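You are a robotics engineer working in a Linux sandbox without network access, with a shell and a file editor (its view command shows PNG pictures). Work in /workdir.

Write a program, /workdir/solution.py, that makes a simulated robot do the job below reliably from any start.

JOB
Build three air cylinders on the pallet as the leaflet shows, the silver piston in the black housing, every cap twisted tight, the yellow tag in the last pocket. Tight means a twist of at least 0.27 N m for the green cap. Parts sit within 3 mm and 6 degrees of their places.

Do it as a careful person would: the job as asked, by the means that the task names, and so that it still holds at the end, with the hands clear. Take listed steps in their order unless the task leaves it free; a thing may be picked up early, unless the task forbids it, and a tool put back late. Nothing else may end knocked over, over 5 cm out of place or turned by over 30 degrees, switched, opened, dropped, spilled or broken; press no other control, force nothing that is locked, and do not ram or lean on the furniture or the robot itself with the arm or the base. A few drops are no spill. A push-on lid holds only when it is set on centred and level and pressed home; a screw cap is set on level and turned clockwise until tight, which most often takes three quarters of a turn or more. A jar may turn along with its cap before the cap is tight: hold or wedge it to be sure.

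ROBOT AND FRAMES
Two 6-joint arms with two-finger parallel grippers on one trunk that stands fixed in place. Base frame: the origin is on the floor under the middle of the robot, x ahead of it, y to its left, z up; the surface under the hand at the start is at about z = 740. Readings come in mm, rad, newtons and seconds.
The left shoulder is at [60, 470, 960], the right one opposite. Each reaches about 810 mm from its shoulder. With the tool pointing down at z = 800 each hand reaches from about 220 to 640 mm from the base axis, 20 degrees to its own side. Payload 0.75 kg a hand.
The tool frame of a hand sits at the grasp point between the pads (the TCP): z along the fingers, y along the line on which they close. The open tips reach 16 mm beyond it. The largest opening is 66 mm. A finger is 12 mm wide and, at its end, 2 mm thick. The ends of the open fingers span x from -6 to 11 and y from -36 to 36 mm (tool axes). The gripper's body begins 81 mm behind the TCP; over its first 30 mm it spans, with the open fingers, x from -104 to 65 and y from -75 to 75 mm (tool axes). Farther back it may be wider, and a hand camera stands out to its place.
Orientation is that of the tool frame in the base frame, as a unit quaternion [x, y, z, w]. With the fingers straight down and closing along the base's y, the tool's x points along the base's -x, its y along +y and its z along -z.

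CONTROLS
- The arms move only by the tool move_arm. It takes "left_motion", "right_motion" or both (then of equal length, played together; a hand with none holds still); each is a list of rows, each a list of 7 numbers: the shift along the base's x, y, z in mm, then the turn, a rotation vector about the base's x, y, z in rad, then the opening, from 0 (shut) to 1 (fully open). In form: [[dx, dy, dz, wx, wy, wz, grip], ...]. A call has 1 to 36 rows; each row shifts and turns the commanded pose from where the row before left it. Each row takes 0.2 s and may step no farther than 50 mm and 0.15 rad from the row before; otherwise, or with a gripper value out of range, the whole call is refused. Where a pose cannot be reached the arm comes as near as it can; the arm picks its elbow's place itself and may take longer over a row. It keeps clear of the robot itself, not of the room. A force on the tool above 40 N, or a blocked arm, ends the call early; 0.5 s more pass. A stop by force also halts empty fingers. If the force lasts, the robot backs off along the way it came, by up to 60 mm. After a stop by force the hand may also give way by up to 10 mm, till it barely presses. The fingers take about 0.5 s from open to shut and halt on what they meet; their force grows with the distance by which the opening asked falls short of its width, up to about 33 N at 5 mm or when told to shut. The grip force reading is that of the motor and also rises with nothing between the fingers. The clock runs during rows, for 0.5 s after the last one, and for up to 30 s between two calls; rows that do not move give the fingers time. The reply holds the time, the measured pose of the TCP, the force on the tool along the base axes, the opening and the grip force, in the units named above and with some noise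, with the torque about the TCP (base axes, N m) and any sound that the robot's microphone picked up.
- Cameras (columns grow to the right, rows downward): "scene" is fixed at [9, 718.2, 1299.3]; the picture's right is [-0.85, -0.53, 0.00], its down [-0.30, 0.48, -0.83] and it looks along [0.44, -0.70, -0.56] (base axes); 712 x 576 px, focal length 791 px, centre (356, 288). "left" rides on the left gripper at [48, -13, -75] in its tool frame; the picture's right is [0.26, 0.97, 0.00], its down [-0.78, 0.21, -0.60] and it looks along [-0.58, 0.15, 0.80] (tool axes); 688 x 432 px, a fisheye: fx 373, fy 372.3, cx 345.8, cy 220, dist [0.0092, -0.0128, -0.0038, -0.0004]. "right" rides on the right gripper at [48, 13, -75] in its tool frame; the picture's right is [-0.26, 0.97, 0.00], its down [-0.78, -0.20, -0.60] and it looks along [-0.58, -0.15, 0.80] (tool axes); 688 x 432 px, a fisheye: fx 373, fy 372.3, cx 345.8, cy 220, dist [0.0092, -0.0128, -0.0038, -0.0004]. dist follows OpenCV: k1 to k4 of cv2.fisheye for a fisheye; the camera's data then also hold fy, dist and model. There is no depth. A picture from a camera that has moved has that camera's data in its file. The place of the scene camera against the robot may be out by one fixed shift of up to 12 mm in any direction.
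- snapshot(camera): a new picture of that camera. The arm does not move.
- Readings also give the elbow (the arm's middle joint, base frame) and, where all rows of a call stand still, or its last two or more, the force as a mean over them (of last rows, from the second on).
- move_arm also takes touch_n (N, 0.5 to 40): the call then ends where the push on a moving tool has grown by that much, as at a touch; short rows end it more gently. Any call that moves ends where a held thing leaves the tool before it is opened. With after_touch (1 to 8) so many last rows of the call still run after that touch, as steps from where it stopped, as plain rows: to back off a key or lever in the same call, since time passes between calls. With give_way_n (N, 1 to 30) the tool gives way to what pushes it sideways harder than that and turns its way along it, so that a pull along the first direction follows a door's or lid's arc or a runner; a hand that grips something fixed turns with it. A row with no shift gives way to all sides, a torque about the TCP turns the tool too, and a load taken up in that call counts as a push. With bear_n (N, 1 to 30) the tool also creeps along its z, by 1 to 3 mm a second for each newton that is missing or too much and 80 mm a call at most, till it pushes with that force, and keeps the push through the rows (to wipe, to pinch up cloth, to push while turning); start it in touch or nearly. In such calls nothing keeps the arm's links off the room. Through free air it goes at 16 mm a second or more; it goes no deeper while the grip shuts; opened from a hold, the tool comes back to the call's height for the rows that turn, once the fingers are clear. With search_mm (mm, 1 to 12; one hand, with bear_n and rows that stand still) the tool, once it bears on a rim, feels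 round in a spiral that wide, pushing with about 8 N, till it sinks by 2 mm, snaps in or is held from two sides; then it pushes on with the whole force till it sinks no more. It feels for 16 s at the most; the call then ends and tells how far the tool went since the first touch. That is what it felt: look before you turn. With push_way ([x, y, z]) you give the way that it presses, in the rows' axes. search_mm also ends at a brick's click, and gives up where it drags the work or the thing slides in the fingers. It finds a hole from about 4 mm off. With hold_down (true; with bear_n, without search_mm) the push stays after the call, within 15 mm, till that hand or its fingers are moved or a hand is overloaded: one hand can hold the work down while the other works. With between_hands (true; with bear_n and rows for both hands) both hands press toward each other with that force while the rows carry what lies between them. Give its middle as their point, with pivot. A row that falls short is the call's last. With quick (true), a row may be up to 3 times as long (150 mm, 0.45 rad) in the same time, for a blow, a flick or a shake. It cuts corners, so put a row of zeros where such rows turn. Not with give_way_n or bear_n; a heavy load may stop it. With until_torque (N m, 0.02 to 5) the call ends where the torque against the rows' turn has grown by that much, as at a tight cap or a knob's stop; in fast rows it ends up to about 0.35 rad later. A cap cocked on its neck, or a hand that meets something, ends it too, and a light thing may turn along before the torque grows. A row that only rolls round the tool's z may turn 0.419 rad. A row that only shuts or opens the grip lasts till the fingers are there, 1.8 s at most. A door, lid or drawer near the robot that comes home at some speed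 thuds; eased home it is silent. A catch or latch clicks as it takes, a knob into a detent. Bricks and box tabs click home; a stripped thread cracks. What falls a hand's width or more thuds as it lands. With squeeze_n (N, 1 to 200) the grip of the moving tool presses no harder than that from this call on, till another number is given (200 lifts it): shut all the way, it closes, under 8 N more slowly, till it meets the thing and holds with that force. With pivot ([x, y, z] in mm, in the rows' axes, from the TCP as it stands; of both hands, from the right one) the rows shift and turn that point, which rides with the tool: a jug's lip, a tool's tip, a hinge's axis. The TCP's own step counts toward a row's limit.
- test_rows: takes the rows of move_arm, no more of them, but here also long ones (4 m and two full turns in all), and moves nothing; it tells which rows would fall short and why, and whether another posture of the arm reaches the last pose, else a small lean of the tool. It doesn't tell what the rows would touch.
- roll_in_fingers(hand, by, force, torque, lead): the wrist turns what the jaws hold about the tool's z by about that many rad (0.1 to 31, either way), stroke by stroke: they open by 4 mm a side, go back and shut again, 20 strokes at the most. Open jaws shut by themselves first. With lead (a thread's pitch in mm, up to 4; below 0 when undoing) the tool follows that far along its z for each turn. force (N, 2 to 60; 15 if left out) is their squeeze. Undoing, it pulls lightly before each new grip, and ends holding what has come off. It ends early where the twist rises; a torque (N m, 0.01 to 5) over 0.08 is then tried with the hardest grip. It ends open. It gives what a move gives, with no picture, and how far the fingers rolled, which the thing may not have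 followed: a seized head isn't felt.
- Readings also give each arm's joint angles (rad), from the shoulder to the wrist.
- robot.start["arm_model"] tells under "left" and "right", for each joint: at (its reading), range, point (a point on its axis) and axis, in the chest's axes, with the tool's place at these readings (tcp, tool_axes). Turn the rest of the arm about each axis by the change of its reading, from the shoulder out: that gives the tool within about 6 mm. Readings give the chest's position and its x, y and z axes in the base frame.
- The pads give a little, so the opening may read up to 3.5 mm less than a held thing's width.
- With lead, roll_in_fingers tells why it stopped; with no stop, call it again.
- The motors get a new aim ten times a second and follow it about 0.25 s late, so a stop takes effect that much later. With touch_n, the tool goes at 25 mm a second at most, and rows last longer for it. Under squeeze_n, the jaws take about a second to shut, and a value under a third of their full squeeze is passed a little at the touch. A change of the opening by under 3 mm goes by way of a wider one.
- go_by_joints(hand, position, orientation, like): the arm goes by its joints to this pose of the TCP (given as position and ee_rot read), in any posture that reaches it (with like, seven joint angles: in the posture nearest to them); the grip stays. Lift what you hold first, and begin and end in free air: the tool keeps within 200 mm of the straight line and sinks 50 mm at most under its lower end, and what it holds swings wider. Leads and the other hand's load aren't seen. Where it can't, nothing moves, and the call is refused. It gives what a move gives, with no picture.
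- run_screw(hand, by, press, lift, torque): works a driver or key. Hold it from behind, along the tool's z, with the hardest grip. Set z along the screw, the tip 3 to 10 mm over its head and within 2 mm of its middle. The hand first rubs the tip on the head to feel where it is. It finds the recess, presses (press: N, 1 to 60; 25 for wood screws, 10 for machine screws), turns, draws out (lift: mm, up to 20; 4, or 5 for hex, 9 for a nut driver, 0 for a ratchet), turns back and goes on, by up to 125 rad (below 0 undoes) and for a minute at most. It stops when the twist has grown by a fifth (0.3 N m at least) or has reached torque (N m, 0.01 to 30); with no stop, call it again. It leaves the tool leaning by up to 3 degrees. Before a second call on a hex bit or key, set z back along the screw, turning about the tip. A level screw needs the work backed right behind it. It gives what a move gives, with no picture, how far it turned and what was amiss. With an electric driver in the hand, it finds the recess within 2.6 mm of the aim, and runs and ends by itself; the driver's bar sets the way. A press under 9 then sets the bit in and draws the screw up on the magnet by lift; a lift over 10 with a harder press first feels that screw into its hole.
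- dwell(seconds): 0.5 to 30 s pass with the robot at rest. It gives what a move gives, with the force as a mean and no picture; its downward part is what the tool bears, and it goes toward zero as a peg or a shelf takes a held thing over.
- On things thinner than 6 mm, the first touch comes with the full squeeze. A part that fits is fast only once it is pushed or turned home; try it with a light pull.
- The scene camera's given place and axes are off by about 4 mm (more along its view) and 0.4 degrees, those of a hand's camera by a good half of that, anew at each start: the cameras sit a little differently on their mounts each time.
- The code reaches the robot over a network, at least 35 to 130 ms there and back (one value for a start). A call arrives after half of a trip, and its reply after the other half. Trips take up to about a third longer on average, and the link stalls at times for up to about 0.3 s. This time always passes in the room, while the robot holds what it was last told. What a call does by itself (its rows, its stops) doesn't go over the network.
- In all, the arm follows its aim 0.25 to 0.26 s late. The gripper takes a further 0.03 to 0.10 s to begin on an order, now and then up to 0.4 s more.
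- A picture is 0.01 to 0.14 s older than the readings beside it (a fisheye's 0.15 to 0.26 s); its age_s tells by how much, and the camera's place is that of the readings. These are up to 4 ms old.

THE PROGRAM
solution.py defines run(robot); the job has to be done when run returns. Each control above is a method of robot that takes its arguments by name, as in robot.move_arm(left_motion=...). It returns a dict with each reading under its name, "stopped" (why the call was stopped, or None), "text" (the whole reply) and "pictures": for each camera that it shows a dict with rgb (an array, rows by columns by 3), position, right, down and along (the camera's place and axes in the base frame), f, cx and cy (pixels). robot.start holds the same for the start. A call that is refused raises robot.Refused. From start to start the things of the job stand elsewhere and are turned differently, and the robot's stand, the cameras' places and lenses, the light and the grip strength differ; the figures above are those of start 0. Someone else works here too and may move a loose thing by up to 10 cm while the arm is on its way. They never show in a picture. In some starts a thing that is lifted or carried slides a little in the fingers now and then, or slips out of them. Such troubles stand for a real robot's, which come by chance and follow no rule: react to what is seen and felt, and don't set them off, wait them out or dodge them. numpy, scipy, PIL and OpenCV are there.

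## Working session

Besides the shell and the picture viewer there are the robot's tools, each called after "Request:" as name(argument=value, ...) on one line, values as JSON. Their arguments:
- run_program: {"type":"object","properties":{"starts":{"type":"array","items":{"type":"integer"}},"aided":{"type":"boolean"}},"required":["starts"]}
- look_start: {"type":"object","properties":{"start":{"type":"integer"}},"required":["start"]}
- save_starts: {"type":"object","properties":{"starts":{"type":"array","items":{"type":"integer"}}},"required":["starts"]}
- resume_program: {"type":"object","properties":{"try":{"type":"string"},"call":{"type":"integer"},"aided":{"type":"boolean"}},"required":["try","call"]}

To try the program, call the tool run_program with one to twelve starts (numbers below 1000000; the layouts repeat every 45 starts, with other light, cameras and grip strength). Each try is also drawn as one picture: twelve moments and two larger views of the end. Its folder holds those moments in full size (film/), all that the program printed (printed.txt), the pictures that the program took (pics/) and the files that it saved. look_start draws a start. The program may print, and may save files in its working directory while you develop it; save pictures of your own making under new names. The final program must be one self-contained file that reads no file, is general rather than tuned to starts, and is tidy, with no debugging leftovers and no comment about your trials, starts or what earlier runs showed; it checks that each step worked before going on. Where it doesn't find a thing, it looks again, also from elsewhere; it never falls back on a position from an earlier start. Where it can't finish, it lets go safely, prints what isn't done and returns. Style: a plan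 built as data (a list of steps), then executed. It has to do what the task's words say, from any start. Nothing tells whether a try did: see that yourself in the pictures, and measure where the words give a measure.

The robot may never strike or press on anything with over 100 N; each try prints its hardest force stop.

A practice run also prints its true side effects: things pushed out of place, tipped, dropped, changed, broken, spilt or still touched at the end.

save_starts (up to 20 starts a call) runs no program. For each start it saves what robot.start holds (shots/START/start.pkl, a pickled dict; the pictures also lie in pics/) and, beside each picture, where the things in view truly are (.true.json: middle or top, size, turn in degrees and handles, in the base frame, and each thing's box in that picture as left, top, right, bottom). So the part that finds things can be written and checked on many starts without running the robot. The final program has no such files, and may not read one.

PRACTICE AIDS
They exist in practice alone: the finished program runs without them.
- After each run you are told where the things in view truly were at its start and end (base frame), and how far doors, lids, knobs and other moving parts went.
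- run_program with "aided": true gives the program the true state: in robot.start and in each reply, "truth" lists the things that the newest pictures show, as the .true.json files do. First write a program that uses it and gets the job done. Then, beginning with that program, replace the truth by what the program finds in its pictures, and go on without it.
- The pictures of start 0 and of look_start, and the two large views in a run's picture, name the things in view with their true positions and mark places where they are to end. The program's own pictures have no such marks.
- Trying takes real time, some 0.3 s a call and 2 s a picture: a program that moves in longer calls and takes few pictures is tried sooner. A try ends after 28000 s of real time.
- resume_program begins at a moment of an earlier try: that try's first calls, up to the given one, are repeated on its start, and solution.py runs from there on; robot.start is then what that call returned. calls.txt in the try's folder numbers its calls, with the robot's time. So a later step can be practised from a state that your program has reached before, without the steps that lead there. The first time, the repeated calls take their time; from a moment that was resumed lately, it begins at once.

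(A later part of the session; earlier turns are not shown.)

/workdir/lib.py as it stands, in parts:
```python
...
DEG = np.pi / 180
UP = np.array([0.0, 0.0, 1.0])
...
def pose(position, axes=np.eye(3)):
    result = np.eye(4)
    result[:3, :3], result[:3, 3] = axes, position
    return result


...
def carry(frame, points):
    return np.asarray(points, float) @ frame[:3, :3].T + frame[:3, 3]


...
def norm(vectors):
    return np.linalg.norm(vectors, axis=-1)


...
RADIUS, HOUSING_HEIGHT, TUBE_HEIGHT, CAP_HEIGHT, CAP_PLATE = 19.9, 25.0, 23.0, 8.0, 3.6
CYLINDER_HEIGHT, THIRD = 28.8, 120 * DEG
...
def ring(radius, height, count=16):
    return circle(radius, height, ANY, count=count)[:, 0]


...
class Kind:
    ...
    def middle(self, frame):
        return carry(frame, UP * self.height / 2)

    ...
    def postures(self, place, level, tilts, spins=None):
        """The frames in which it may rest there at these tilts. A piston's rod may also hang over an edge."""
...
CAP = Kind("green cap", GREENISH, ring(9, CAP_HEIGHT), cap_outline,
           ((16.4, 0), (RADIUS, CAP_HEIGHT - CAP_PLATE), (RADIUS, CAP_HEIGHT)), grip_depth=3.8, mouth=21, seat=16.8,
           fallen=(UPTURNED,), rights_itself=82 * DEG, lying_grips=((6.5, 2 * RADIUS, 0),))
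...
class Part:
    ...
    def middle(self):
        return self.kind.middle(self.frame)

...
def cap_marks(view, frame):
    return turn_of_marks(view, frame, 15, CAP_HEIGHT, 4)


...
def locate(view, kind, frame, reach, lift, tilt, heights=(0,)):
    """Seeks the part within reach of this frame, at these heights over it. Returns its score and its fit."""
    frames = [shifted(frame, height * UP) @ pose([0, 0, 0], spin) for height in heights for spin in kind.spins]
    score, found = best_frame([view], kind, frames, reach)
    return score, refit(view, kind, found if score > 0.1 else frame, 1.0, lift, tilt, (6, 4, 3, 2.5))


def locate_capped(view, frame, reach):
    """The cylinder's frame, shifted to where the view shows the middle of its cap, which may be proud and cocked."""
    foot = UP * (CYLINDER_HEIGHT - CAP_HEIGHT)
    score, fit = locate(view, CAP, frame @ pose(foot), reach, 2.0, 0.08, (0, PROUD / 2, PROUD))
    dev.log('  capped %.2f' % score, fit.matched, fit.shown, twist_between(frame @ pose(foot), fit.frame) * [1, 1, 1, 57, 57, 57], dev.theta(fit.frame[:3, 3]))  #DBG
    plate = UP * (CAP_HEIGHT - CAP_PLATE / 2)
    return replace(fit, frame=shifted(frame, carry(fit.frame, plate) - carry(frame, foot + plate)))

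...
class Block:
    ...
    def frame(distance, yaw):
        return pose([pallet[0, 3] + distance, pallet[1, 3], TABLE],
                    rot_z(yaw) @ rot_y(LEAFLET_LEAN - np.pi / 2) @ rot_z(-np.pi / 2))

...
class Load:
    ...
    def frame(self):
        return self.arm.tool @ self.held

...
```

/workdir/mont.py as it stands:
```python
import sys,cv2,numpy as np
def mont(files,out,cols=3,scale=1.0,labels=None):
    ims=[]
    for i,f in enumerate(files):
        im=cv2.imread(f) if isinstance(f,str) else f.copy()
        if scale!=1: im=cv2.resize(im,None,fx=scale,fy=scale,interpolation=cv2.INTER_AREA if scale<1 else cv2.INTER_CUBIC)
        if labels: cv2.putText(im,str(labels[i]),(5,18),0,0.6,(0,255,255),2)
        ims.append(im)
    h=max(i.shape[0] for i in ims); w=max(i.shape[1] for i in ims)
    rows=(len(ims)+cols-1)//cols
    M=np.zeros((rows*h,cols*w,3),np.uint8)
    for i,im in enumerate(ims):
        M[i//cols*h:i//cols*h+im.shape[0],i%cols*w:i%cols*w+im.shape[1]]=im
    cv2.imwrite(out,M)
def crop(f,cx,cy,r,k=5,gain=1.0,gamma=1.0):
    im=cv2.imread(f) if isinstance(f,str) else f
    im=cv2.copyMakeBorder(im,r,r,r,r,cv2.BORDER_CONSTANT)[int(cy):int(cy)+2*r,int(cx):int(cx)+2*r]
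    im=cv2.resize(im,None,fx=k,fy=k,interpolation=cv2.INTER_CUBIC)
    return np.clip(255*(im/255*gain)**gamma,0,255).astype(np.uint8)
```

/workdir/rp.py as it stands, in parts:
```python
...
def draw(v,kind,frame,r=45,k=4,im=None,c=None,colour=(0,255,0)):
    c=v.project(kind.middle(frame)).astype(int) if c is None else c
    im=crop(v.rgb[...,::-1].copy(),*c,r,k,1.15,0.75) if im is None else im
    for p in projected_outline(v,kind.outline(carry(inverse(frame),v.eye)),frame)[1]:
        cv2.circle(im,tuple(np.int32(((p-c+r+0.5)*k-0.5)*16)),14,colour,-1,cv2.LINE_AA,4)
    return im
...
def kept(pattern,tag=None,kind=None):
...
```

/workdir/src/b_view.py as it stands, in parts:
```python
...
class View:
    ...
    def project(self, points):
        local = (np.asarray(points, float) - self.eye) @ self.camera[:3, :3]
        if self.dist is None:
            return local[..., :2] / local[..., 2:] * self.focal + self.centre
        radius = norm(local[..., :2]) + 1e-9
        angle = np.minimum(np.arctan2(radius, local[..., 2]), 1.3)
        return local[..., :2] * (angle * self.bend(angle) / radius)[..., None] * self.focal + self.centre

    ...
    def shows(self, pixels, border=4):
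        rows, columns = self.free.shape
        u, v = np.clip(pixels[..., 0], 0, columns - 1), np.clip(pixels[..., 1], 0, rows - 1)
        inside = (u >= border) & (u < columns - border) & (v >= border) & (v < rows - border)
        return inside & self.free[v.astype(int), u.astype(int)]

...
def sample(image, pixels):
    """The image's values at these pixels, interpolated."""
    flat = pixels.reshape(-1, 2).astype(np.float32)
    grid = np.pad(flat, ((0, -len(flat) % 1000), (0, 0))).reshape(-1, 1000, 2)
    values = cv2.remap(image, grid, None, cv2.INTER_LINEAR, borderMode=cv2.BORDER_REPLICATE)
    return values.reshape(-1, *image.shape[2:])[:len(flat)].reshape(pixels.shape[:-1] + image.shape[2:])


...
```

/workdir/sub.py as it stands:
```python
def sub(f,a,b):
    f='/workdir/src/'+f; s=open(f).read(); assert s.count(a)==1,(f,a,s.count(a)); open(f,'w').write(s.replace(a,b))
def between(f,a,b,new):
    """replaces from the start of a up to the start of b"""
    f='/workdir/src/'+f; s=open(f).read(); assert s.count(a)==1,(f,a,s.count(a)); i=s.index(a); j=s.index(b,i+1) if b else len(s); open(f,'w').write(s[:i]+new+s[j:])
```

```bash
cd /workdir && cat src/i_planner.py dev.py t23.py
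```

```text
# ---------------------------------------------------------------------------- choosing how to move a part

LEANS, LYING_LEANS = np.arange(-20, 41, 10) * DEG, np.arange(-50, 61, 10) * DEG
STEEP_LEANS, HEADINGS = LYING_LEANS[abs(LYING_LEANS) > 35 * DEG], np.arange(0, 360, 15) * DEG
FINE_LEANS, FINE_HEADINGS = np.arange(-25, 56, 5) * DEG, np.arange(0, 360, 5) * DEG
GAP = 9.0  # by how much the open fingers are wider than the part
DETOUR = 6.0  # the cost of setting a part down on the way
RIM = PALLET_TOP - POCKET_DEPTH + HOUSING_HEIGHT
NUDGE_HEIGHT = RIM + 3.5


def pinch_point(lean):
    """The point of the tips that meets the axis of a standing part: toward their lower corner if they lean."""
    return TIP + [3.5 * np.clip(lean / (30 * DEG), -1, 1), 0, 0]


def tool_at(point, heading, lean):
    axes = tool_axes(heading, lean)
    return pose(point - axes @ pinch_point(lean), axes)


def lowest_tip(tool):
    return carry(tool, FINGER_BODY[:4])[:, 2].min()


@dataclass
class Grasp:
    """A pose of a hand round a part. Its cost is at least that of the arm's posture, and more for want of room."""
    bench: Bench
    blocks: np.ndarray
    arm: Arm
    tool: np.ndarray
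    width: float
    entry: float = 0.0  # how far the tips come down beside the part
    extra: float = 0.0

    @property
    def lean(self):
        return heading_and_lean(self.tool)[1]

    def least(self):
        strain = self.arm.strain(self.tool)
        if strain > 25:
            return np.inf
        failures = sum(self.resembles(other) for other in self.bench.failures)
        return strain + self.extra + (self.lean / (28 * DEG)) ** 2 + 4 * failures

    def resembles(self, other):
        twist = twist_between(self.tool, other.tool)
        return other.arm is self.arm and norm(twist[:3]) < 25 and norm(twist[3:]) < 25 * DEG

    def drift(self):
        """Where the hand is, as seen from this pose, when the tips pass the part's top on their way down."""
        return self.arm.hover(self.tool, self.entry)[:3, 3] - self.tool[:3, 3]

    @property
    def opening(self):
        return min(self.width + GAP + 2 * abs(self.drift @ self.tool[:3, 1]), MAX_OPENING)

    def cost(self):
        tools = [self.tool, shifted(self.tool, self.drift)] if self.entry else [self.tool]
        room = min(self.bench.clearance(self.arm, tool, self.opening, self.blocks) for tool in tools)
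        return self.least + (max(7 - room, 0) / 2) ** 2 + 30 * max(0.5 - room, 0) if room > -4 else np.inf


@dataclass
class Move:
    """A part is taken, and put into its pocket or, if there is a spot, down on the table."""
    pick: Grasp = None
    put: Grasp = None
    spot: np.ndarray = None
    extra: float = 0.0

    @property
    def least(self):
        return self.pick.least + self.put.least + self.extra if self.pick else np.inf

    @property
    def cost(self):
        return self.pick.cost + self.put.cost + self.extra if self.pick else np.inf


def cheapest(options):
    best = Move()
    for option in sorted(options, key=lambda option: option.least):
        if option.least >= best.cost:
            break
        if option.cost < best.cost:
            best = option
    return best


def possible(grasps):
    """Those of the grasps that can be made, the easiest first."""
    return sorted((grasp for grasp in grasps if grasp.least < np.inf and grasp.cost < np.inf), key=lambda grasp: grasp.cost)


class Planner:
    """Finds the easiest next move on a part's way to its pocket."""

    def __init__(self, bench, part, pocket):
        self.bench, self.part, self.pocket, self.kind = bench, part, pocket, part.kind
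        self.inertia = 1.0
        self.blocks = bench.blocks(but=[part, pocket] if part.level > PALLET_TOP else [part])
        foot = bench.pocket(pocket) + UP * (self.kind.seat + self.kind.drop)
        self.in_pocket = self.standing_grasps(foot, 0, bench.blocks(but=[part, pocket]))

    def standing_grasps(self, foot, entry, blocks, leans=LEANS, headings=HEADINGS):
        """For each arm and lean, the grasps at all headings."""
        point = foot + UP * (self.kind.height - self.kind.grip_depth)
        return [[Grasp(self.bench, blocks, arm, tool_at(point, heading, lean), self.kind.width, entry)
                 for heading in headings] for arm in self.bench.arms for lean in leans]

    def lying_grasps(self, frame, level, leans, grips):
        """The grasps on the part as it lies or stands upside down, with the tips on what it rests on or well round it."""
        along, upturned = np.arctan2(frame[1, 2], frame[0, 2]), tilt_of(frame) > UPTURNED - 30 * DEG
        top = frame[2, 3] + self.kind.depth_under(-frame[:3, :3])
        for (height, width, askew), heading, lean in itertools.product(
                grips, HEADINGS if upturned else (along, along + np.pi), leans):
            axes = tool_axes(heading + askew, lean)
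            tool = pose(carry(frame, UP * height) - axes @ (pinch_point(lean) if upturned else TIP), axes)
            if not upturned:
                tool = shifted(tool, axes[:, 2] * min((lowest_tip(tool) - level - 0.5) / np.cos(lean), 9))
            for arm in self.bench.arms:
                yield Grasp(self.bench, self.blocks, arm, tool, width, top - lowest_tip(tool))

    @staticmethod
    def pairings(picks, puts, turns=range(len(HEADINGS))):
        """The picks and puts by the same arm at the same lean, their headings one of these steps apart."""
        return [Move(pick, put_row[(k + step) % len(put_row)]) for pick_row, put_row in zip(picks, puts)
                for k, pick in enumerate(pick_row) if pick.least < np.inf for step in turns]

    def from_present_posture(self, picks):
        """The picks, each dearer by how far the hand has to turn for it."""
        turns = ((pick, norm(pick.tool[:3, :3] - pick.arm.read[:3, :3]).max()) for pick in picks)
        return [replace(pick, extra=self.inertia * min(1.0, swing / (30 * DEG))) for pick, swing in turns]

    def spots(self):
        """Free spots on the table, each with the grasps there and the cost of going on from it."""
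        spots = self.bench.free_spots(self.part)
        tables = [self.standing_grasps(spot, self.kind.grip_depth, self.blocks) for spot in spots]
        return sorted(((spot, table, DETOUR + cheapest(self.pairings(table, self.in_pocket)).cost)
                       for spot, table in zip(spots, tables)), key=lambda row: row[2])

    def next_move(self, direct=True, detours=True):
        if not self.part.upright:
            return self.move_lying() if detours else Move()
        picks = self.standing_grasps(self.part.frame[:3, 3], self.kind.grip_depth, self.blocks)
        picks = [self.from_present_posture(row) for row in picks]
        turns = range(len(HEADINGS))
        if self.kind is CAP:
            first = round((self.bench.gaps(self.pocket) - yaw_of(self.part.frame)) / HEADINGS[1])
            turns = range(first, first + len(HEADINGS), len(HEADINGS) // 3)
        moves = [cheapest(self.pairings(picks, self.in_pocket, turns) if direct else [])]
        if detours and moves[0].cost > DETOUR + 3 and self.kind is not CYLINDER:
            moves += [replace(cheapest(self.pairings(picks, table)), spot=spot, extra=onward)
                      for spot, table, onward in self.spots]
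            if cheapest(moves).cost > DETOUR + 10:
                picks = sum(self.standing_grasps(self.part.frame[:3, 3], self.kind.grip_depth, self.blocks,
                                                 FINE_LEANS, FINE_HEADINGS), [])
                for pick in possible(self.from_present_posture(picks))[:4]:
                    moves += [move for move, _ in self.set_downs(pick, pick.lean, 0)]
        return cheapest(moves)

    def set_downs(self, pick, lean, extra, count=5):
        """The moves that set the part down at the best spots with this lean, each with the part's frame there."""
        held = inverse(pick.tool) @ self.part.frame
        for (spot, _, onward), heading in itertools.product(self.spots[:count], HEADINGS[::2]):
            frame = self.kind.resting(tool_axes(heading, lean) @ held[:3, :3], spot, TABLE)
            put = Grasp(self.bench, self.blocks, pick.arm, frame @ inverse(held), pick.width)
            if lowest_tip(put.tool) > TABLE - 1:
                yield Move(pick, put, spot, onward + extra), frame

    def crosswise(self, before):
        """The easiest grasp, low round the part on its housing, that closes across this earlier one."""
        foot = np.r_[self.bench.pocket(self.pocket)[:2], NUDGE_HEIGHT + self.kind.grip_depth - self.kind.height]
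        grasps = sum(self.standing_grasps(foot, 0, self.blocks), [])
        return cheapest(replace(grasp, extra=12 * (grasp.tool[:3, 1] @ before.tool[:3, 1]) ** 2) for grasp in grasps)

    def way_out(self, load):
        """The easiest move that sets down the part, which this load holds, as it now sits in the fingers."""
        self.part.frame = load.frame
        pick = Grasp(self.bench, self.blocks, load.arm, load.arm.tool, load.width)
        leans = [pick.lean] + [lean for lean in FINE_LEANS if abs(lean - pick.lean) < self.kind.rights_itself]
        moves = [move for lean in leans for move, _ in self.set_downs(pick, lean, (lean - pick.lean) ** 2 * 20)]
        return min(moves, key=lambda move: move.put.cost + min(move.extra, 50), default=Move())

    def short_of_righted(self, lean, pick, frame):
        """How far the part, taken in this frame by this pick, is from its next posture on the way to standing once
        the hand has that lean. Up to 1 it will tip over into that posture."""
        kind = self.kind
        goal = max(tilt for tilt in kind.tilts + kind.fallen if tilt < kind.off_upright(frame) - 25 * DEG)
        return abs(kind.off_upright(tool_axes(0, lean) @ pick.tool[:3, :3].T @ frame[:3, :3]) - goal) / kind.rights_itself

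    def steep_pick(self, frame):
        """The easiest grasp from which the hand can right the part if it lies like this on the table."""
        return cheapest(grasp for grasp in self.lying_grasps(frame, TABLE, STEEP_LEANS, self.kind.lying_grips[:1])
                        if min(self.short_of_righted(lean, grasp, frame) for lean in STEEP_LEANS) < 1)

    def move_lying(self):
        """Rights the part or, where there is no room to take it steeply enough, lays it down elsewhere."""
        kind = self.kind
        picks = possible(self.from_present_posture(
            self.lying_grasps(self.part.frame, self.part.level, LYING_LEANS, kind.lying_grips)))
        moves = []
        for lean in LYING_LEANS:
            shorts = [(pick, self.short_of_righted(lean, pick, self.part.frame)) for pick in picks if pick.width == kind.width]
            for pick, short in [(pick, short) for pick, short in shorts if short < 1][:6]:
                moves += [move for move, _ in self.set_downs(pick, lean, 4 * short ** 2)]
        for pick in picks[:3]:
            if cheapest(moves).cost > pick.cost + 3 * DETOUR + 8:
                by_its_ends = abs(pick.tool[:3, 1] @ self.part.frame[:3, 2]) > 0.7
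                for move, frame in self.set_downs(pick, 0 if by_its_ends else pick.lean, DETOUR + 9, None):
                    if move.put.cost < np.inf:
                        moves.append(replace(move, extra=move.extra + self.steep_pick(kind.settled(frame, TABLE)).cost))
        return cheapest(moves)
"""development harness: records calls, can fast-forward through a recorded try"""
import pickle, glob, os, sys, time, numpy as np, cv2
np.set_printoptions(precision=2,suppress=True,linewidth=200)
_log=None
def log(*a):
    global _log
    if _log is None: _log=open('log.txt','w')
    print(*a,file=_log,flush=True)
def pack(r):
    r=dict(r); r.pop('text',None) if not r.get('stopped') else None
    if r.get('pictures'): r['pictures']={k:{**p,'rgb':cv2.imencode('.png',np.asarray(p['rgb']))[1]} for k,p in r['pictures'].items()}
    return r
def unpack(r):
    r=dict(r); r.setdefault('text','')
    if r.get('pictures'): r['pictures']={k:{**p,'rgb':cv2.imdecode(p['rgb'],1)} for k,p in r['pictures'].items()}
    return r
def records(run):
    out=[]; f=open(f'/workdir/runs/{run}/rec.pkl','rb')
    while True:
        try: out.append(pickle.load(f))
        except Exception: return out
class End(BaseException): pass
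class Rec:
    class Refused(Exception): pass
    def __init__(s,robot,replay=None,save=True):
        s.spent={}; s.robot=robot; s.n=0; s.f=open('rec.pkl','wb') if save else None; s.old=[]
        if robot is not None: s.Refused=robot.Refused
        if replay: s.old=records(replay[0])[:replay[1]+1]; s.start=unpack(s.old[0][2])
        else: s.start=robot.start
        s.last=s.start; s.truth=s.start.get('truth'); s.put('start',{},s.start)
    def put(s,n,k,r):
        if s.f: pickle.dump((n,k,pack(r)),s.f); s.f.flush()
    def __getattr__(s,name):
        def call(**k):
            s.n+=1
            if s.n<len(s.old):
                if s.old[s.n][0]!=name: log('REPLAY MISMATCH',s.n,name,s.old[s.n][0]); raise End()
                r=unpack(s.old[s.n][2]); k=s.old[s.n][1]
            elif s.robot is None: raise End()
            else:
                t0=time.time(); r=getattr(s.robot,name)(**k); s.spent[name]=s.spent.get(name,0)+time.time()-t0
            s.put(name,k,r); s.truth=r.get('truth',s.truth)
            if 'time' in r: s.last=r
            return r
        return call
def ticket(tag):
    """a different small number for each try that runs with this tag"""
    os.makedirs('/workdir/tickets',exist_ok=True)
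    for i in range(1000):
        try: os.close(os.open(f'/workdir/tickets/{tag}_{i}',os.O_CREAT|os.O_EXCL)); return i
        except FileExistsError: pass
STEPS,LAG=24,0.075
R=None; T0=time.time()
def start(robot):
    global R,T0
    T0=time.time(); rp=None
    if os.path.exists('/workdir/replay.txt'): a=open('/workdir/replay.txt').read().split(); rp=(a[0],int(a[1]))
    R=Rec(robot,rp); return R
def n(): return R.n
def clock(): return 'call %d sim %.0f real %.0f'%(R.n,R.last['time'],time.time()-T0)
def sound():
    t=R.last.get('text',''); return [l for l in t.split('\n') if 'sound' in l.lower() or 'heard' in l.lower()] or ''
def near(p,r=25):
    return ' | '.join('%s %s y%s t%s'%(t['name'],[int(x) for x in t['centre']],t.get('yaw'),t.get('tilt')) for t in (R.truth or []) if np.linalg.norm(np.subtract(t['centre'],p))<r and 'holder' not in t['name'])
PEEK=True
def peek(arm):
    if PEEK: R.snapshot(camera=arm.name)
def keep(tag,view,**k):
    """saves a view with its context for offline work"""
    import copy
    v=copy.copy(view); d={a:getattr(v,a) for a in('camera','focal','centre','dist')}; d['rgb']=cv2.imencode('.png',v.rgb)[1]; d['free']=np.packbits(v.free)
    d['tool']=v.camera@np.linalg.inv(v.arm.mount); d['arm']=v.arm.name
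    with open('kept.pkl','ab') as f: pickle.dump((tag,R.n,d,k,R.truth),f)

VAR=None
def variant(name):
    global VAR
    if VAR is None:
        import json; tag,table=json.load(open('/workdir/variants.json')); VAR=table[ticket(tag)%len(table)]; log('VARIANT',VAR)
    return VAR.get(name,0)
def theta(p):
    T=[t for t in (R.truth or []) if np.linalg.norm(np.subtract(t['centre'],p))<45]; h=[t for t in T if 'housing' in t['name']]; c=[t for t in T if 'green' in t['name']]
    if not(h and c): return 'unseen'
    h,c=h[0],c[0]; return 'THETA %.0f dz %.0f tilt %s %s housing yaw %s'%((h['yaw']+60-c['yaw']+30)%120-30,c['centre'][2]-h['centre'][2],h['tilt'],c['tilt'],h['yaw'])
DONE=set(); RNG=np.random.default_rng()
def offset(kind,pocket):
    """a deliberate error at the first try of each piston and spring"""
    if not(kind.drop and variant('offset')) or (kind.name,pocket) in DONE: return 0
    DONE.add((kind.name,pocket)); size=RNG.choice(variant('offset')); a=RNG.uniform(0,2*np.pi); log('OFFSET',kind.name,pocket,size,'%.0f'%np.degrees(a))
    return size*np.array([np.cos(a),np.sin(a),0])
def prepare(builder): pass
from rp import *
dev.log=lambda *a:0
ims=[];lab=[]
for v in kept('040_start33',('sight','cap'),('cylinder',)):
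    fit=locate_capped(v,v.k['frame'],8); fr=fit.frame@pose(UP*(CYLINDER_HEIGHT-CAP_HEIGHT))
    c=cap_marks(v,fr)[1]; print(v.n,v.tag,'%.2f %.2f'%(fit.share,c))
    if v.n>520: ims.append(draw(v,CAP,fr,70,2)); lab.append('%d %.2f'%(v.n,c))
mont(ims[:8],'v/a.png',4,1,lab)
import collections
cs=[]
for v in kept('040_start[34]?',('sight',),('cylinder','green cap')):
    if v.run.endswith(('33','34')): continue
    if v.k['kind']=='cylinder': fr=locate_capped(v,v.k['frame'],8).frame@pose(UP*(CYLINDER_HEIGHT-CAP_HEIGHT))
    else: fr=locate(v,CAP,v.k['frame'],13,2,0.003)[1].frame
    cs.append(cap_marks(v,fr)[1])
print(np.sort(cs).round(2))
```

```bash
cd /workdir && sed -i '2a dev.theta=lambda *a:""; dev.near=lambda *a:""' t23.py && timeout 500 python t23.py; cat e.py sub.py | head -40; cat src/a_geometry.py | sed -n 1,125p
```

```text
279 sight 0.99 1.58
302 cap 1.00 2.02
310 cap 0.99 2.04
317 cap 1.00 2.05
320 cap 0.96 2.01
346 cap 0.99 1.97
349 cap 0.91 1.81
400 sight 0.97 2.06
422 cap 1.00 2.12
427 cap 0.96 2.06
434 cap 0.86 2.01
455 cap 0.97 2.14
460 cap 0.97 2.02
483 cap 0.92 1.98
487 cap 0.94 1.95
531 sight 0.97 1.52
564 sight 1.00 0.38
588 cap 0.89 0.44
596 cap 0.87 0.30
602 cap 0.83 0.22
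645 cap 0.84 0.22
650 cap 0.79 0.51
693 cap 0.86 0.27
696 cap 0.84 0.36
702 cap 1.00 0.60
708 cap 0.96 0.28
714 cap 0.97 0.73
719 cap 0.89 0.44
762 cap 0.36 0.38
767 cap 0.37 0.23
772 cap 0.45 0.24
776 cap 0.36 0.27
781 cap 0.37 0.28
786 cap 0.41 0.25
789 cap 0.28 0.26
794 cap 0.38 0.19
799 cap 0.36 0.31
815 sight 0.00 0.80
[0.25 0.73 0.83 0.85 1.04 1.15 1.17 1.17 1.19 1.24 1.26 1.29 1.42 1.44 1.47 1.52 1.54 1.55 1.55 1.56 1.57 1.61 1.61 1.62 1.66 1.67 1.67 1.7  1.73 1.74 1.74 1.77 1.77 1.79 1.81 1.84 1.86 1.86 1.88
 1.88 1.9  1.9  1.9  1.93 1.93 1.95 1.98 1.99 2.01 2.01 2.01 2.02 2.04 2.08 2.09 2.09 2.09 2.18]
from sub import *
between('j_handling.py',"""        A cap that shows no marks is upside down.""","""    @staticmethod
    def refine""",'''        A cap that shows no marks is upside down. Which end of a fallen part is which does not show from above.
        """
        kind, places, reach = part.kind, [part.middle], 13
        dev.keep('sight', view, kind=kind.name, frame=part.frame, level=part.level)  #DBG
        if kind is SPRING:
            places, reach = likely_places([view], kind, part.level, norm(MAP - part.middle[:2]) < 18, 2), 4
        usual = [frame for place in places for frame in kind.postures(place, part.level, kind.tilts)]
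        fallen = [frame for frame in kind.postures(part.middle, part.level, kind.fallen)
                  if (kind is CAP or not part.upright) and frame[:2, 2] @ part.frame[:2, 2] > -0.5]
        for frames in filter(None, (usual, fallen)):
            score, frame = best_frame([view], kind, frames, reach)
            dev.log(' sight', kind.name, '%.2f' % score, kind.middle(frame), kind.middle(frame) - part.middle, round(tilt_of(frame) / DEG), dev.near(part.middle))  #DBG
            if score > kind.least_score:
                part.frame, part.score = frame, max(part.score, score)
                if self.refine(view, part, 2.0) and not (kind is CAP and part.upright
                                                         and cap_marks(view, part.frame)[1] < CLEAR_MARKS):
                    return True
        return False

''')
sub('j_handling.py',"""                return move
        return None
""","""                return move
            planner.inertia *= 3
        return None
""")
sub('i_planner.py',"""    @staticmethod
    def from_present_posture(picks):
        \"\"\"The picks, each dearer by how far the hand has to turn for it.\"\"\"
        return [replace(pick, extra=min(1.0, norm(pick.tool[:3, :3] - pick.arm.read[:3, :3]).max() / (30 * DEG)))
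                for pick in picks]
""","""    def from_present_posture(self, picks):
        \"\"\"The picks, each dearer by how far the hand has to turn for it.\"\"\"
        turns = ((pick, norm(pick.tool[:3, :3] - pick.arm.read[:3, :3]).max()) for pick in picks)
        return [replace(pick, extra=self.inertia * min(1.0, swing / (30 * DEG))) for pick, swing in turns]
""")
sub('i_planner.py',"""        self.blocks = bench.blocks(but=[part, pocket] if""","""        self.inertia = 1.0
        self.blocks = bench.blocks(but=[part, pocket] if""")
"""Builds three air cylinders and sets the data tag on the pallet, in the leaflet's order.

Lengths are in mm and angles in rad. A pose is a 4 x 4 matrix in the base frame.
"""
import collections
import copy
import functools
import itertools
from dataclasses import dataclass, replace

import cv2
import numpy as np
from scipy import ndimage
from scipy.spatial import ConvexHull
from scipy.spatial.transform import Rotation

# ---------------------------------------------------------------------------- geometry

DEG = np.pi / 180
UP = np.array([0.0, 0.0, 1.0])


def turn(vector):
    return Rotation.from_rotvec(np.array(vector, float)).as_matrix()


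def turn_of(matrix):
    return Rotation.from_matrix(matrix).as_rotvec()


def rot_y(angle):
    c, s = np.cos(angle), np.sin(angle)
    return np.array([[c, 0, s], [0, 1, 0], [-s, 0, c]])


def rot_z(angle):
    c, s = np.cos(angle), np.sin(angle)
    return np.array([[c, -s, 0], [s, c, 0], [0, 0, 1]])


def pose(position, axes=np.eye(3)):
    result = np.eye(4)
    result[:3, :3], result[:3, 3] = axes, position
    return result


def inverse(frame):
    return pose(-frame[:3, :3].T @ frame[:3, 3], frame[:3, :3].T)


def carry(frame, points):
    return np.asarray(points, float) @ frame[:3, :3].T + frame[:3, 3]


def nudged(frame, twist):
    """The frame shifted by twist[:3] and turned about its own origin by twist[3:]."""
    return pose(frame[:3, 3] + twist[:3], turn(twist[3:]) @ frame[:3, :3])


def shifted(frame, shift):
    return pose(frame[:3, 3] + shift, frame[:3, :3])


def spun(frame, centre, angle):
    """The frame turned about the vertical through centre."""
    return pose(centre + rot_z(angle) @ (frame[:3, 3] - centre), rot_z(angle) @ frame[:3, :3])


def twist_between(start, end):
    return np.r_[end[:3, 3] - start[:3, 3], turn_of(end[:3, :3] @ start[:3, :3].T)]


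def stretch(start, end, step, swing=0.14):
    """Poses along the straight line from start to end, at most step mm and swing rad apart."""
    twist = twist_between(start, end)
    count = int(max(1, np.ceil(norm(twist[:3]) / step), np.ceil(norm(twist[3:]) / swing)))
    return [nudged(start, twist * k / count) for k in range(1, count + 1)]


def norm(vectors):
    return np.linalg.norm(vectors, axis=-1)


def unit(vectors):
    return vectors / np.maximum(norm(vectors), 1e-9)[..., None]


def wrap(angle, period=2 * np.pi):
    return (angle + period / 2) % period - period / 2


def tilt_of(frame):
    return np.arccos(np.clip(frame[2, 2], -1, 1))


def yaw_of(frame):
    return np.arctan2(frame[1, 0], frame[0, 0])


def tool_axes(heading, lean):
    """Fingers down and closing level, their tips leaning forward along the heading."""
    return rot_z(heading) @ rot_y(-lean) @ np.diag([-1.0, 1.0, -1.0])


def heading_and_lean(tool):
    heading = np.arctan2(-tool[0, 1], tool[1, 1])
    return heading, np.arctan2(tool[:3, 2] @ rot_z(heading)[:, 0], -tool[2, 2])


class Setback(Exception):
    """A step did not work out and may be tried again."""


def persist(action, tries):
    """Calls the action with the number of the try till it works."""
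    for attempt in range(tries):
        try:
            return action(attempt)
        except Setback as reason:
            dev.log(dev.n(), 'RETRY', reason)  #DBG
            if attempt == tries - 1:
                raise
            print(f"{reason}; trying again")
```

View /workdir/v/a.png

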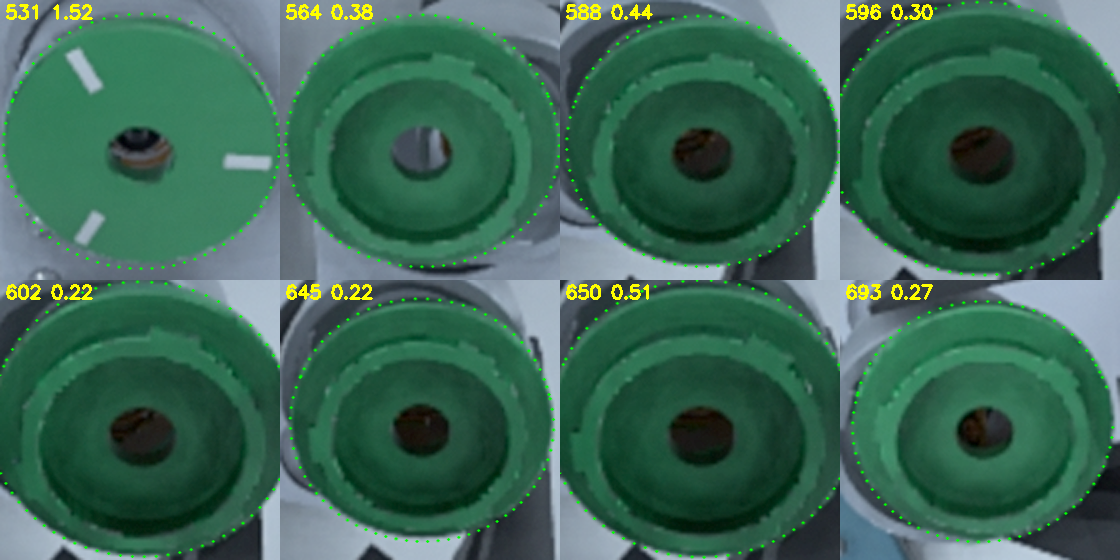

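```bash
cd /workdir && sed -n 1,110p src/b_view.py; cat rp.py | head -50
```

```text
# ---------------------------------------------------------------------------- pictures

class View:
    """A picture with the pose of its camera, and the pixels that the fingers leave free."""

    def __init__(self, picture):
        self.rgb = np.asarray(picture["rgb"])
        axes = np.array([picture["right"], picture["down"], picture["along"]], float).T
        self.camera = pose(picture["position"], Rotation.from_matrix(axes).as_matrix())
        self.focal = np.array([picture["f"], picture.get("fy", picture["f"])])
        self.centre = np.array([picture["cx"], picture["cy"]])
        self.dist = picture.get("dist")
        self.free = np.ones(self.rgb.shape[:2], bool)
        self.screens = []  # blocks that hide what is behind them
        smooth = cv2.GaussianBlur(self.rgb.astype(np.float32), (0, 0), 0.7)
        self.colour = smooth / np.percentile(smooth.mean(2), 75)

    @property
    def eye(self):
        return self.camera[:3, 3]

    def slopes(self):
        """The change of colour from column to column and from row to row, against the brightness there."""
        return [np.float32(np.gradient(self.colour, axis=axis) / (norm(self.colour) + 0.2)[..., None]) for axis in (1, 0)]

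    def bend(self, angle):
        return 1 + angle ** 2 * np.polyval(self.dist[::-1], angle ** 2)

    def project(self, points):
        local = (np.asarray(points, float) - self.eye) @ self.camera[:3, :3]
        if self.dist is None:
            return local[..., :2] / local[..., 2:] * self.focal + self.centre
        radius = norm(local[..., :2]) + 1e-9
        angle = np.minimum(np.arctan2(radius, local[..., 2]), 1.3)
        return local[..., :2] * (angle * self.bend(angle) / radius)[..., None] * self.focal + self.centre

    def rays(self, pixels):
        flat = (np.asarray(pixels, float) - self.centre) / self.focal
        depth = np.ones(flat.shape[:-1])
        if self.dist is not None:
            angle = radius = norm(flat) + 1e-9
            for _ in range(6):
                angle = radius / self.bend(angle)
            depth = radius / np.tan(angle)
        return unit(np.concatenate([flat, depth[..., None]], -1)) @ self.camera[:3, :3].T

    def on_level(self, pixels, height):
        rays = self.rays(pixels)
        return self.eye + rays * ((height - self.eye[2]) / np.minimum(rays[..., 2], -1e-3))[..., None]

    def shows(self, pixels, border=4):
        rows, columns = self.free.shape
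        u, v = np.clip(pixels[..., 0], 0, columns - 1), np.clip(pixels[..., 1], 0, rows - 1)
        inside = (u >= border) & (u < columns - border) & (v >= border) & (v < rows - border)
        return inside & self.free[v.astype(int), u.astype(int)]

    def sees(self, points):
        seen, rays = self.shows(self.project(points)), points - self.eye
        for block in self.screens:
            level = self.eye + rays * ((block.top - self.eye[2]) / np.minimum(rays[:, 2:], -1e-3))
            seen &= (points[:, 2] > block.top - 2) | (block.aside(level) > 0)
        return seen

    def hide(self, corners, margin=0):
        """Marks the pixels behind the convex body with these corners as hidden."""
        share = np.linspace(0, 1, 7)[:, None, None, None]
        points = (corners[:, None] * share + corners[None] * (1 - share)).reshape(-1, 3)
        hull = cv2.convexHull(np.round(self.project(points)).astype(np.int32))
        hidden = np.zeros(self.free.shape, np.uint8)
        cv2.fillConvexPoly(hidden, hull, 1)
        cv2.polylines(hidden, [hull], True, 1, 2 * margin + 1)
        self.free = self.free & (hidden == 0)

    def drift(self, point, shifts):
        """By how many pixels things near the point move with each of the shifts."""
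        return (self.project(point + shifts) - self.project(point))[:, None]

    def pixels_per_mm(self, point):
        return self.focal[0] / norm(point - self.eye)


def sample(image, pixels):
    """The image's values at these pixels, interpolated."""
    flat = pixels.reshape(-1, 2).astype(np.float32)
    grid = np.pad(flat, ((0, -len(flat) % 1000), (0, 0))).reshape(-1, 1000, 2)
    values = cv2.remap(image, grid, None, cv2.INTER_LINEAR, borderMode=cv2.BORDER_REPLICATE)
    return values.reshape(-1, *image.shape[2:])[:len(flat)].reshape(pixels.shape[:-1] + image.shape[2:])


# An outline is an array of edge points. Each has its place, its direction along the edge, a direction
# across the edge and the change of colour that way, which is zero where it may be any.

GRAIN, TINT_GRAIN = 0.035, 0.01  # the change of light, and of tint, from pixel to pixel on a plain surface
ANY, LIGHT = np.zeros(3), unit(np.ones(3))
RED, GREEN = unit(np.array([1, -0.5, -0.5])), unit(np.array([-0.5, 1, -0.5]))
YELLOW, BRONZE = unit(np.array([0.5, 0.5, -1])), unit(np.array([1, 0, -1.0]))


def circle(radius, height, change, centre=(0, 0), count=48):
    """A level circle, with this change of colour from its inside to its outside."""
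    angle = np.linspace(0, 2 * np.pi, count, endpoint=False)
    outward = np.stack([np.cos(angle), np.sin(angle), 0 * angle], 1)
    return np.stack([radius * outward + [*centre, height], np.cross(UP, outward), outward,
                     np.tile(change, (count, 1))], 1)


def line(start, end, across, change, count):
    start, end = np.array(start, float), np.array(end, float)
    places = start + np.linspace(0.1, 0.9, count)[:, None] * (end - start)
"""rp.py: replays a recorded try offline through the current program; hooks get called on the way"""
import lib, dev, sys, numpy as np
from lib import *
from mont import *
def replay(run,upto=10**6,quiet=True):
    out=[]
    dev.log=(lambda *a: None) if quiet else print
    def start(robot): dev.R=dev.Rec(None,(run,upto),save=False); return dev.R
    dev.start=start
    try: lib.run(None)
    except dev.End: pass
def draw(v,kind,frame,r=45,k=4,im=None,c=None,colour=(0,255,0)):
    c=v.project(kind.middle(frame)).astype(int) if c is None else c
    im=crop(v.rgb[...,::-1].copy(),*c,r,k,1.15,0.75) if im is None else im
    for p in projected_outline(v,kind.outline(carry(inverse(frame),v.eye)),frame)[1]:
        cv2.circle(im,tuple(np.int32(((p-c+r+0.5)*k-0.5)*16)),14,colour,-1,cv2.LINE_AA,4)
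    return im
import pickle,glob
KIND={k.name:k for k in(RED_HOUSING,BLACK_HOUSING,SILVER_HOUSING,BLACK_PISTON,SILVER_PISTON,CAP,SPRING,TAG,CYLINDER)}
def kept(pattern,tag=None,kind=None):
    for f in sorted(glob.glob(f'/workdir/runs/{pattern}/kept.pkl')):
        fh=open(f,'rb')
        while True:
            try: t,n,d,k,truth=pickle.load(fh)
            except EOFError: break
            if (tag and t not in tag) or (kind and k.get('kind') not in kind): continue
            rgb=cv2.imdecode(d['rgb'],1); c=d['camera']
            v=View(dict(rgb=rgb,right=c[:3,0],down=c[:3,1],along=c[:3,2],position=c[:3,3],f=d['focal'][0],fy=d['focal'][1],cx=d['centre'][0],cy=d['centre'][1],dist=d['dist']))
            v.free=np.unpackbits(d['free']).reshape(rgb.shape[:2]).astype(bool); v.tool=d['tool']; v.n=n; v.run=f.split('/')[-2]; v.tag=t; v.truth=truth; v.k=k
            yield v
```

```bash
cd /workdir && grep -n "class Colour" -A22 src/b_view.py && cat > t24.py <<'E'
from rp import *
dev.log=lambda *a:0
dev.theta=lambda *a:""; dev.near=lambda *a:""
def pale(view,frame):
    """the mean over three marks of how far it is from the cap's green"""
    angles=np.arange(360)*DEG
    best=[]
    pts=np.stack([carry(frame,ring(r,CAP_HEIGHT,360)) for r in (13.5,14.5,15.5)])
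    px=view.project(pts); col=sample(view.colour,px); sh=view.shows(px).all(0)
    red=np.log((col[...,0]+0.02)/(col[...,1]+0.02)).mean(0)
    med=np.median(red[sh]) if sh.any() else 0
    r=np.where(sh,(red-med)/abs(med),np.nan)
    r=ndimage.maximum_filter1d(np.nan_to_num(r,nan=-9),9,mode='wrap').reshape(3,120)
    r=np.sort(r,0)[1]     # the second best of three
    return r.max(),med
up=[];dn=[]
for v in kept('040_start33',('sight','cap'),('cylinder',)):
    fit=locate_capped(v,v.k['frame'],8); fr=fit.frame@pose(UP*(CYLINDER_HEIGHT-CAP_HEIGHT))
    if 560<v.n<730: dn.append(pale(v,fr)[0])
print('upturned',np.sort(dn).round(2))
ims=[];lab=[]
for v in kept('0[34][078]_start*',('sight',),('cylinder','green cap')):
    if v.run in('040_start33','040_start34'): continue
    if v.k['kind']=='cylinder': fit=locate_capped(v,v.k['frame'],8); fr=fit.frame@pose(UP*(CYLINDER_HEIGHT-CAP_HEIGHT))
    else: fit=locate(v,CAP,v.k['frame'],13,2,0.003)[1]; fr=fit.frame
    if fit.share<0.5: continue
    p,m=pale(v,fr); up.append(p)
    if p<0.6: ims.append(draw(v,CAP,fr,70,2)); lab.append('%s %d %.2f %.2f'%(v.run,v.n,p,cap_marks(v,fr)[1]))
print(len(up),np.sort(up).round(2)[:40])
if ims: mont(ims[:12],'v/a.png',4,1,lab)
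E
timeout 550 python t24.py
```

```text
236:class Colour:
237-    """Ranges of the logs of red and of blue over green, and of the brightness against the table's."""
238-    red: tuple = (-9, 9)
239-    blue: tuple = (-9, 9)
240-    light: tuple = (0, 9)
241-
242-    def covers(self, colours):
243-        tints = np.log((colours + 0.02) / (colours[..., 1:2] + 0.02))
244-        values = np.stack([tints[..., 0], tints[..., 2], colours.mean(-1)], -1)
245-        low, high = np.transpose([self.red, self.blue, self.light])
246-        return np.all((values > low) & (values < high), -1)
247-
upturned [0.11 0.12 0.16 0.16 0.17 0.17 0.19 0.19 0.2  0.22 0.25 0.27]
196 [0.59 0.66 0.69 0.71 0.71 0.72 0.73 0.73 0.74 0.74 0.74 0.76 0.77 0.77 0.78 0.79 0.8  0.8  0.82 0.83 0.83 0.83 0.83 0.83 0.84 0.84 0.84 0.84 0.84 0.84 0.84 0.84 0.85 0.85 0.85 0.85 0.86 0.86 0.86
 0.86]
```

```bash
cd /workdir && cat > t24.py <<'E'
from rp import *
dev.log=lambda *a:0
dev.theta=lambda *a:""; dev.near=lambda *a:""
def pale(view,frame):
    pixels = view.project(carry(frame, ring(14.5, CAP_HEIGHT, 360)))
    colours = sample(view.colour, pixels)[view.shows(pixels)]
    tints = np.log((colours[:, 0] + 0.02) / (colours[:, 1] + 0.02))
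    return [np.sum(tints > f * np.median(tints)) for f in (0.5,0.6,0.7)]+[len(tints)]
up=[];dn=[]
for v in kept('040_start33',('sight','cap'),('cylinder',)):
    fit=locate_capped(v,v.k['frame'],8); fr=fit.frame@pose(UP*(CYLINDER_HEIGHT-CAP_HEIGHT))
    if 560<v.n<730: dn.append(pale(v,fr))
print('upturned',np.array(dn).T)
for v in kept('03[89]_start*',('sight',),('green cap',)):
    t=[t for t in v.truth if 'green' in t['name'] and norm(np.subtract(t['centre'],v.k['frame'][:3,3])[:2])<20 and t['tilt']>150]
    if t:
        fit=locate(v,CAP,CAP.postures(CAP.middle(v.k['frame']),v.k['level'],(0,))[0],13,2,0.003)[1]; print(v.run,v.n,t[0]['centre'],fit.share,pale(v,fit.frame))
for v in kept('0[34][078]_start*',('sight',),('cylinder','green cap')):
    if v.run in('040_start33','040_start34'): continue
    if v.k['kind']=='cylinder': fit=locate_capped(v,v.k['frame'],8); fr=fit.frame@pose(UP*(CYLINDER_HEIGHT-CAP_HEIGHT))
    else: fit=locate(v,CAP,v.k['frame'],13,2,0.003)[1]; fr=fit.frame
    if fit.share<0.5: continue
    up.append(pale(v,fr))
print(np.sort(np.array(up),0)[:20].T)
E
timeout 550 python t24.py
```

```text
upturned [[  0   0   0   0   0   0   0   0   0   0   0   0]
 [  0   0   0   0   0   0   0   4   0  14   0   0]
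 [  0   0   2  20   0   5   0  98  11  28   2   5]
 [360 360 360 360 360 360 360 360 360 360 360 360]]
[[ 21  23  24  24  24  25  25  26  26  26  26  27  27  27  27  27  28  28  28  28]
 [ 27  27  28  28  28  29  29  29  29  30  30  30  30  30  30  31  31  31  31  31]
 [ 31  31  32  32  33  33  33  33  33  33  34  34  34  34  34  34  34  34  34  34]
 [360 360 360 360 360 360 360 360 360 360 360 360 360 360 360 360 360 360 360 360]]
```

```bash
cd /workdir && grep -h "TWIST\|shut\|RETRY\|SETBACK" runs/040_start34/log.txt | awk '/TWIST/{f=1} f' | cut -c1-230 | head -50; echo; grep "TWIST" runs/040_start3[1256789]/log.txt runs/040_start4*/log.txt | sed 's/runs.040_start//; s/.log.txt//' | cut -c1-200
```

```text
380  TWIST no stop 5 6 0 2 1 4 1 3 3 4 4 -1 6 -2 -4 4 1 2 1 3 -1 5 5 2 8 8 7 7 9 8 9 9 11 14
380 RETRY the cap turns but does not take
405  shut 38.6
420  TWIST 21 20 30 29 35 30 55 51 55 45 35 25 ramp 6 
430  shut 38.8
458  shut 39.0 [ 9.61  0.02 19.78]
481  shut 39.1 [ 7.54  0.05 24.82]
502  shut 38.7
526  TWIST 5 6 1 6 5 5 6 8 11 13 16 21 23 27 32 45 42 39 27 29 40 ramp 7 
538  shut 38.9
567  shut 38.5 [ 8.09 -0.   19.95]
591  shut 38.5 [ 3.36 -0.09 28.36]
616  shut 38.7
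653  TWIST no stop 8 5 5 1 2 6 -1 2 6 4 2 3 4 4 -1 2 1 3 -2 3 1 7 6 9 7 4 7 5 2 9 0 1 -1 2
653 RETRY the cap turns but does not take
663  shut 39.1
700  TWIST no stop 6 5 7 6 6 5 8 7 10 14 21 22 26 25 22 31 30 33 42 34 29 24 33 31 12 18 -1 -3 14 -3 3 3 -1 2
700 RETRY the cap turns but does not take
712  shut 39.0
725  shut 39.2
736  shut 38.4
773  TWIST no stop 34 45 46 46 39 28 22 36 50 42 33 31 24 42 54 48 21 32 39 10 11 20 -11 -6 14 -4 -4 4 7 -3 3 0 0 4
773 RETRY the cap turns but does not take
784  shut 39.6
795  shut 39.1
809  shut 39.1
846  TWIST no stop -0 25 30 41 34 28 27 21 33 45 37 26 26 28 37 44 29 7 13 12 5 -7 -3 1 2 1 0 1 -1 6 2 0 0 4
846 RETRY the cap turns but does not take
851 RETRY the cap is not to be seen
856 RETRY the cap is not to be seen
861 RETRY the cap is not to be seen
866 RETRY the cap is not to be seen
871 RETRY the cap is not to be seen
876 RETRY the cap is not to be seen
880 SETBACK the cap is not to be seen
913 SETBACK no cylinder could be taken where one had been seen
935 SETBACK it has fallen apart
959 SETBACK no silver housing could be taken where one had been seen
968  shut 38.8 [18.33 -0.47 13.37]
1002 SETBACK no silver housing could be taken where one had been seen
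1024 SETBACK no silver housing could be taken where one had been seen
1046 SETBACK no silver housing could be taken where one had been seen
1070 SETBACK no silver housing could be taken where one had been seen
1092 SETBACK no silver housing could be taken where one had been seen
1114 SETBACK no silver housing could be taken where one had been seen
1136 SETBACK no silver housing could be taken where one had been seen

31:350  TWIST 4 8 5 6 5 4 8 5 10 14 16 22 24 23 29 54 ramp 5 
31:468  TWIST no stop 5 -3 5 0 5 4 1 1 1 6 4 1 0 2 2 -1 2 5 4 10 4 5 -3 4 6 4 9 8 6 8 5 8 11 18
31:498  TWIST 19 24 24 23 35 43 63 ramp 2 
31:513  TWIST 51 70 ramp 3 
31:637  TWIST no stop 2 5 6 4 4 7 3 6 5 3 3 8 5 2 9 6 2 6 8 7 2 3 9 3 2 1 7 0 6 4 7 6 8 5
31:677  TWIST 6 -2 8 2 10 6 5 7 14 15 16 22 27 30 33 35 44 55 ramp 7 
32:326  TWIST 3 1 10 4 2 9 6 7 7 13 16 18 23 28 28 54 ramp 6 
32:431  TWIST 4 3 4 5 7 3 3 3 5 11 14 23 21 27 28 32 45 68 ramp 6 
32:583  TWIST no stop 1 3 0 1 2 3 2 4 3 1 -1 2 0 -2 5 5 5 -2 0 3 1 5 1 -1 1 1 0 6 7 6 4 7 3 8
32:619  TWIST 9 7 14 16 22 25 28 30 34 47 53 61 ramp 4 
35:359  TWIST no stop 4 4 3 -2 2 4 4 5 5 1 5 6 1 -2 2 6 1 -1 4 7 6 4 6 4 5 4 5 5 2 0 4 7 4 4
35:397  TWIST 3 3 5 6 6 3 5 7 7 12 15 19 22 25 27 46 56 ramp 5 
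35:502  TWIST 3 4 7 5 10 7 8 7 8 15 17 24 27 31 30 64 ramp 5 
35:606  TWIST 7 6 2 6 5 6 6 5 12 11 12 23 23 27 29 33 43 61 ramp 5 
36:337  TWIST 1 4 5 7 11 10 12 10 15 9 11 13 13 19 19 28 31 33 29 47 64 ramp 6 
36:443  TWIST 6 6 6 5 2 1 4 7 7 12 17 20 23 26 26 54 ramp 5 
36:568  TWIST 5 8 4 3 8 2 5 7 7 20 20 25 29 32 29 57 ramp 6 
37:334  TWIST 5 5 2 6 5 3 5 4 13 15 17 22 28 34 33 57 ramp 6 
37:465  TWIST no stop 3 -1 2 2 0 3 6 3 3 1 -2 3 -1 1 4 0 -1 -1 7 -1 2 0 1 1 -0 0 3 -4 3 3 0 -0 3 0
37:503  TWIST 5 3 6 3 2 5 3 5 15 14 20 23 28 31 31 59 ramp 7 
37:612  TWIST 5 7 5 3 2 5 6 4 9 15 20 20 25 32 27 45 63 ramp 6 
38:410  TWIST 3 5 5 3 1 5 1 4 10 13 14 21 24 25 24 33 60 ramp 6 
38:526  TWIST no stop -5 3 9 4 2 -0 6 1 2 -1 3 0 -0 1 1 2 2 2 3 5 7 1 5 5 2 3 6 -0 2 3 1 3 6 5
38:568  TWIST 5 -0 -3 3 2 3 3 2 1 2 2 10 7 9 13 12 10 4 8 13 19 23 27 34 35 35 59 ramp 6 
38:668  TWIST 6 7 6 5 8 8 7 7 11 17 22 27 26 35 38 49 ramp 5 
39:357  TWIST 7 3 5 5 7 5 4 6 11 15 22 22 30 31 32 29 41 52 ramp 7 
39:491  TWIST no stop 7 4 5 2 3 6 7 1 5 2 3 -2 2 7 2 -0 4 3 3 5 2 1 3 -1 8 4 0 1 5 2 2 -1 5 2
39:522  TWIST 9 8 7 3 1 4 8 8 9 13 15 21 23 27 32 45 54 ramp 4 
39:641  TWIST no stop -3 1 -3 -1 6 1 5 -2 1 -1 3 3 2 4 1 -1 2 -0 -0 -1 -0 3 3 2 -0 1 3 -1 3 -1 6 4 -2 -1
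39:698  TWIST no stop 3 4 2 5 2 4 2 3 0 4 8 1 2 4 2 3 2 4 5 1 0 2 1 1 6 4 4 7 5 4 6 9 4 -1
39:751  TWIST 2 8 4 5 2 5 6 0 10 15 13 26 25 29 29 52 ramp 5 
40:331  TWIST 1 2 5 3 -2 4 3 8 5 9 10 7 4 7 6 14 18 20 19 20 27 31 31 39 58 ramp 8 
40:446  TWIST 6 6 5 6 6 7 5 5 5 13 13 21 18 25 25 30 30 43 57 ramp 6 
40:556  TWIST 7 3 5 5 7 6 3 3 7 12 20 19 21 26 29 31 38 48 ramp 6 
41:348  TWIST no stop 6 1 4 1 3 6 3 3 0 3 5 5 2 3 -1 4 2 1 3 7 6 7 4 9 3 7 4 5 4 7 10 6 4 9
41:369  TWIST 12 15 22 27 32 29 65 ramp 3 
41:468  TWIST 5 10 7 5 5 6 5 4 7 13 16 23 24 30 28 40 35 53 ramp 6 
41:590  TWIST 10 3 9 6 2 3 11 3 8 14 17 19 23 27 28 40 26 38 58 ramp 7 
```

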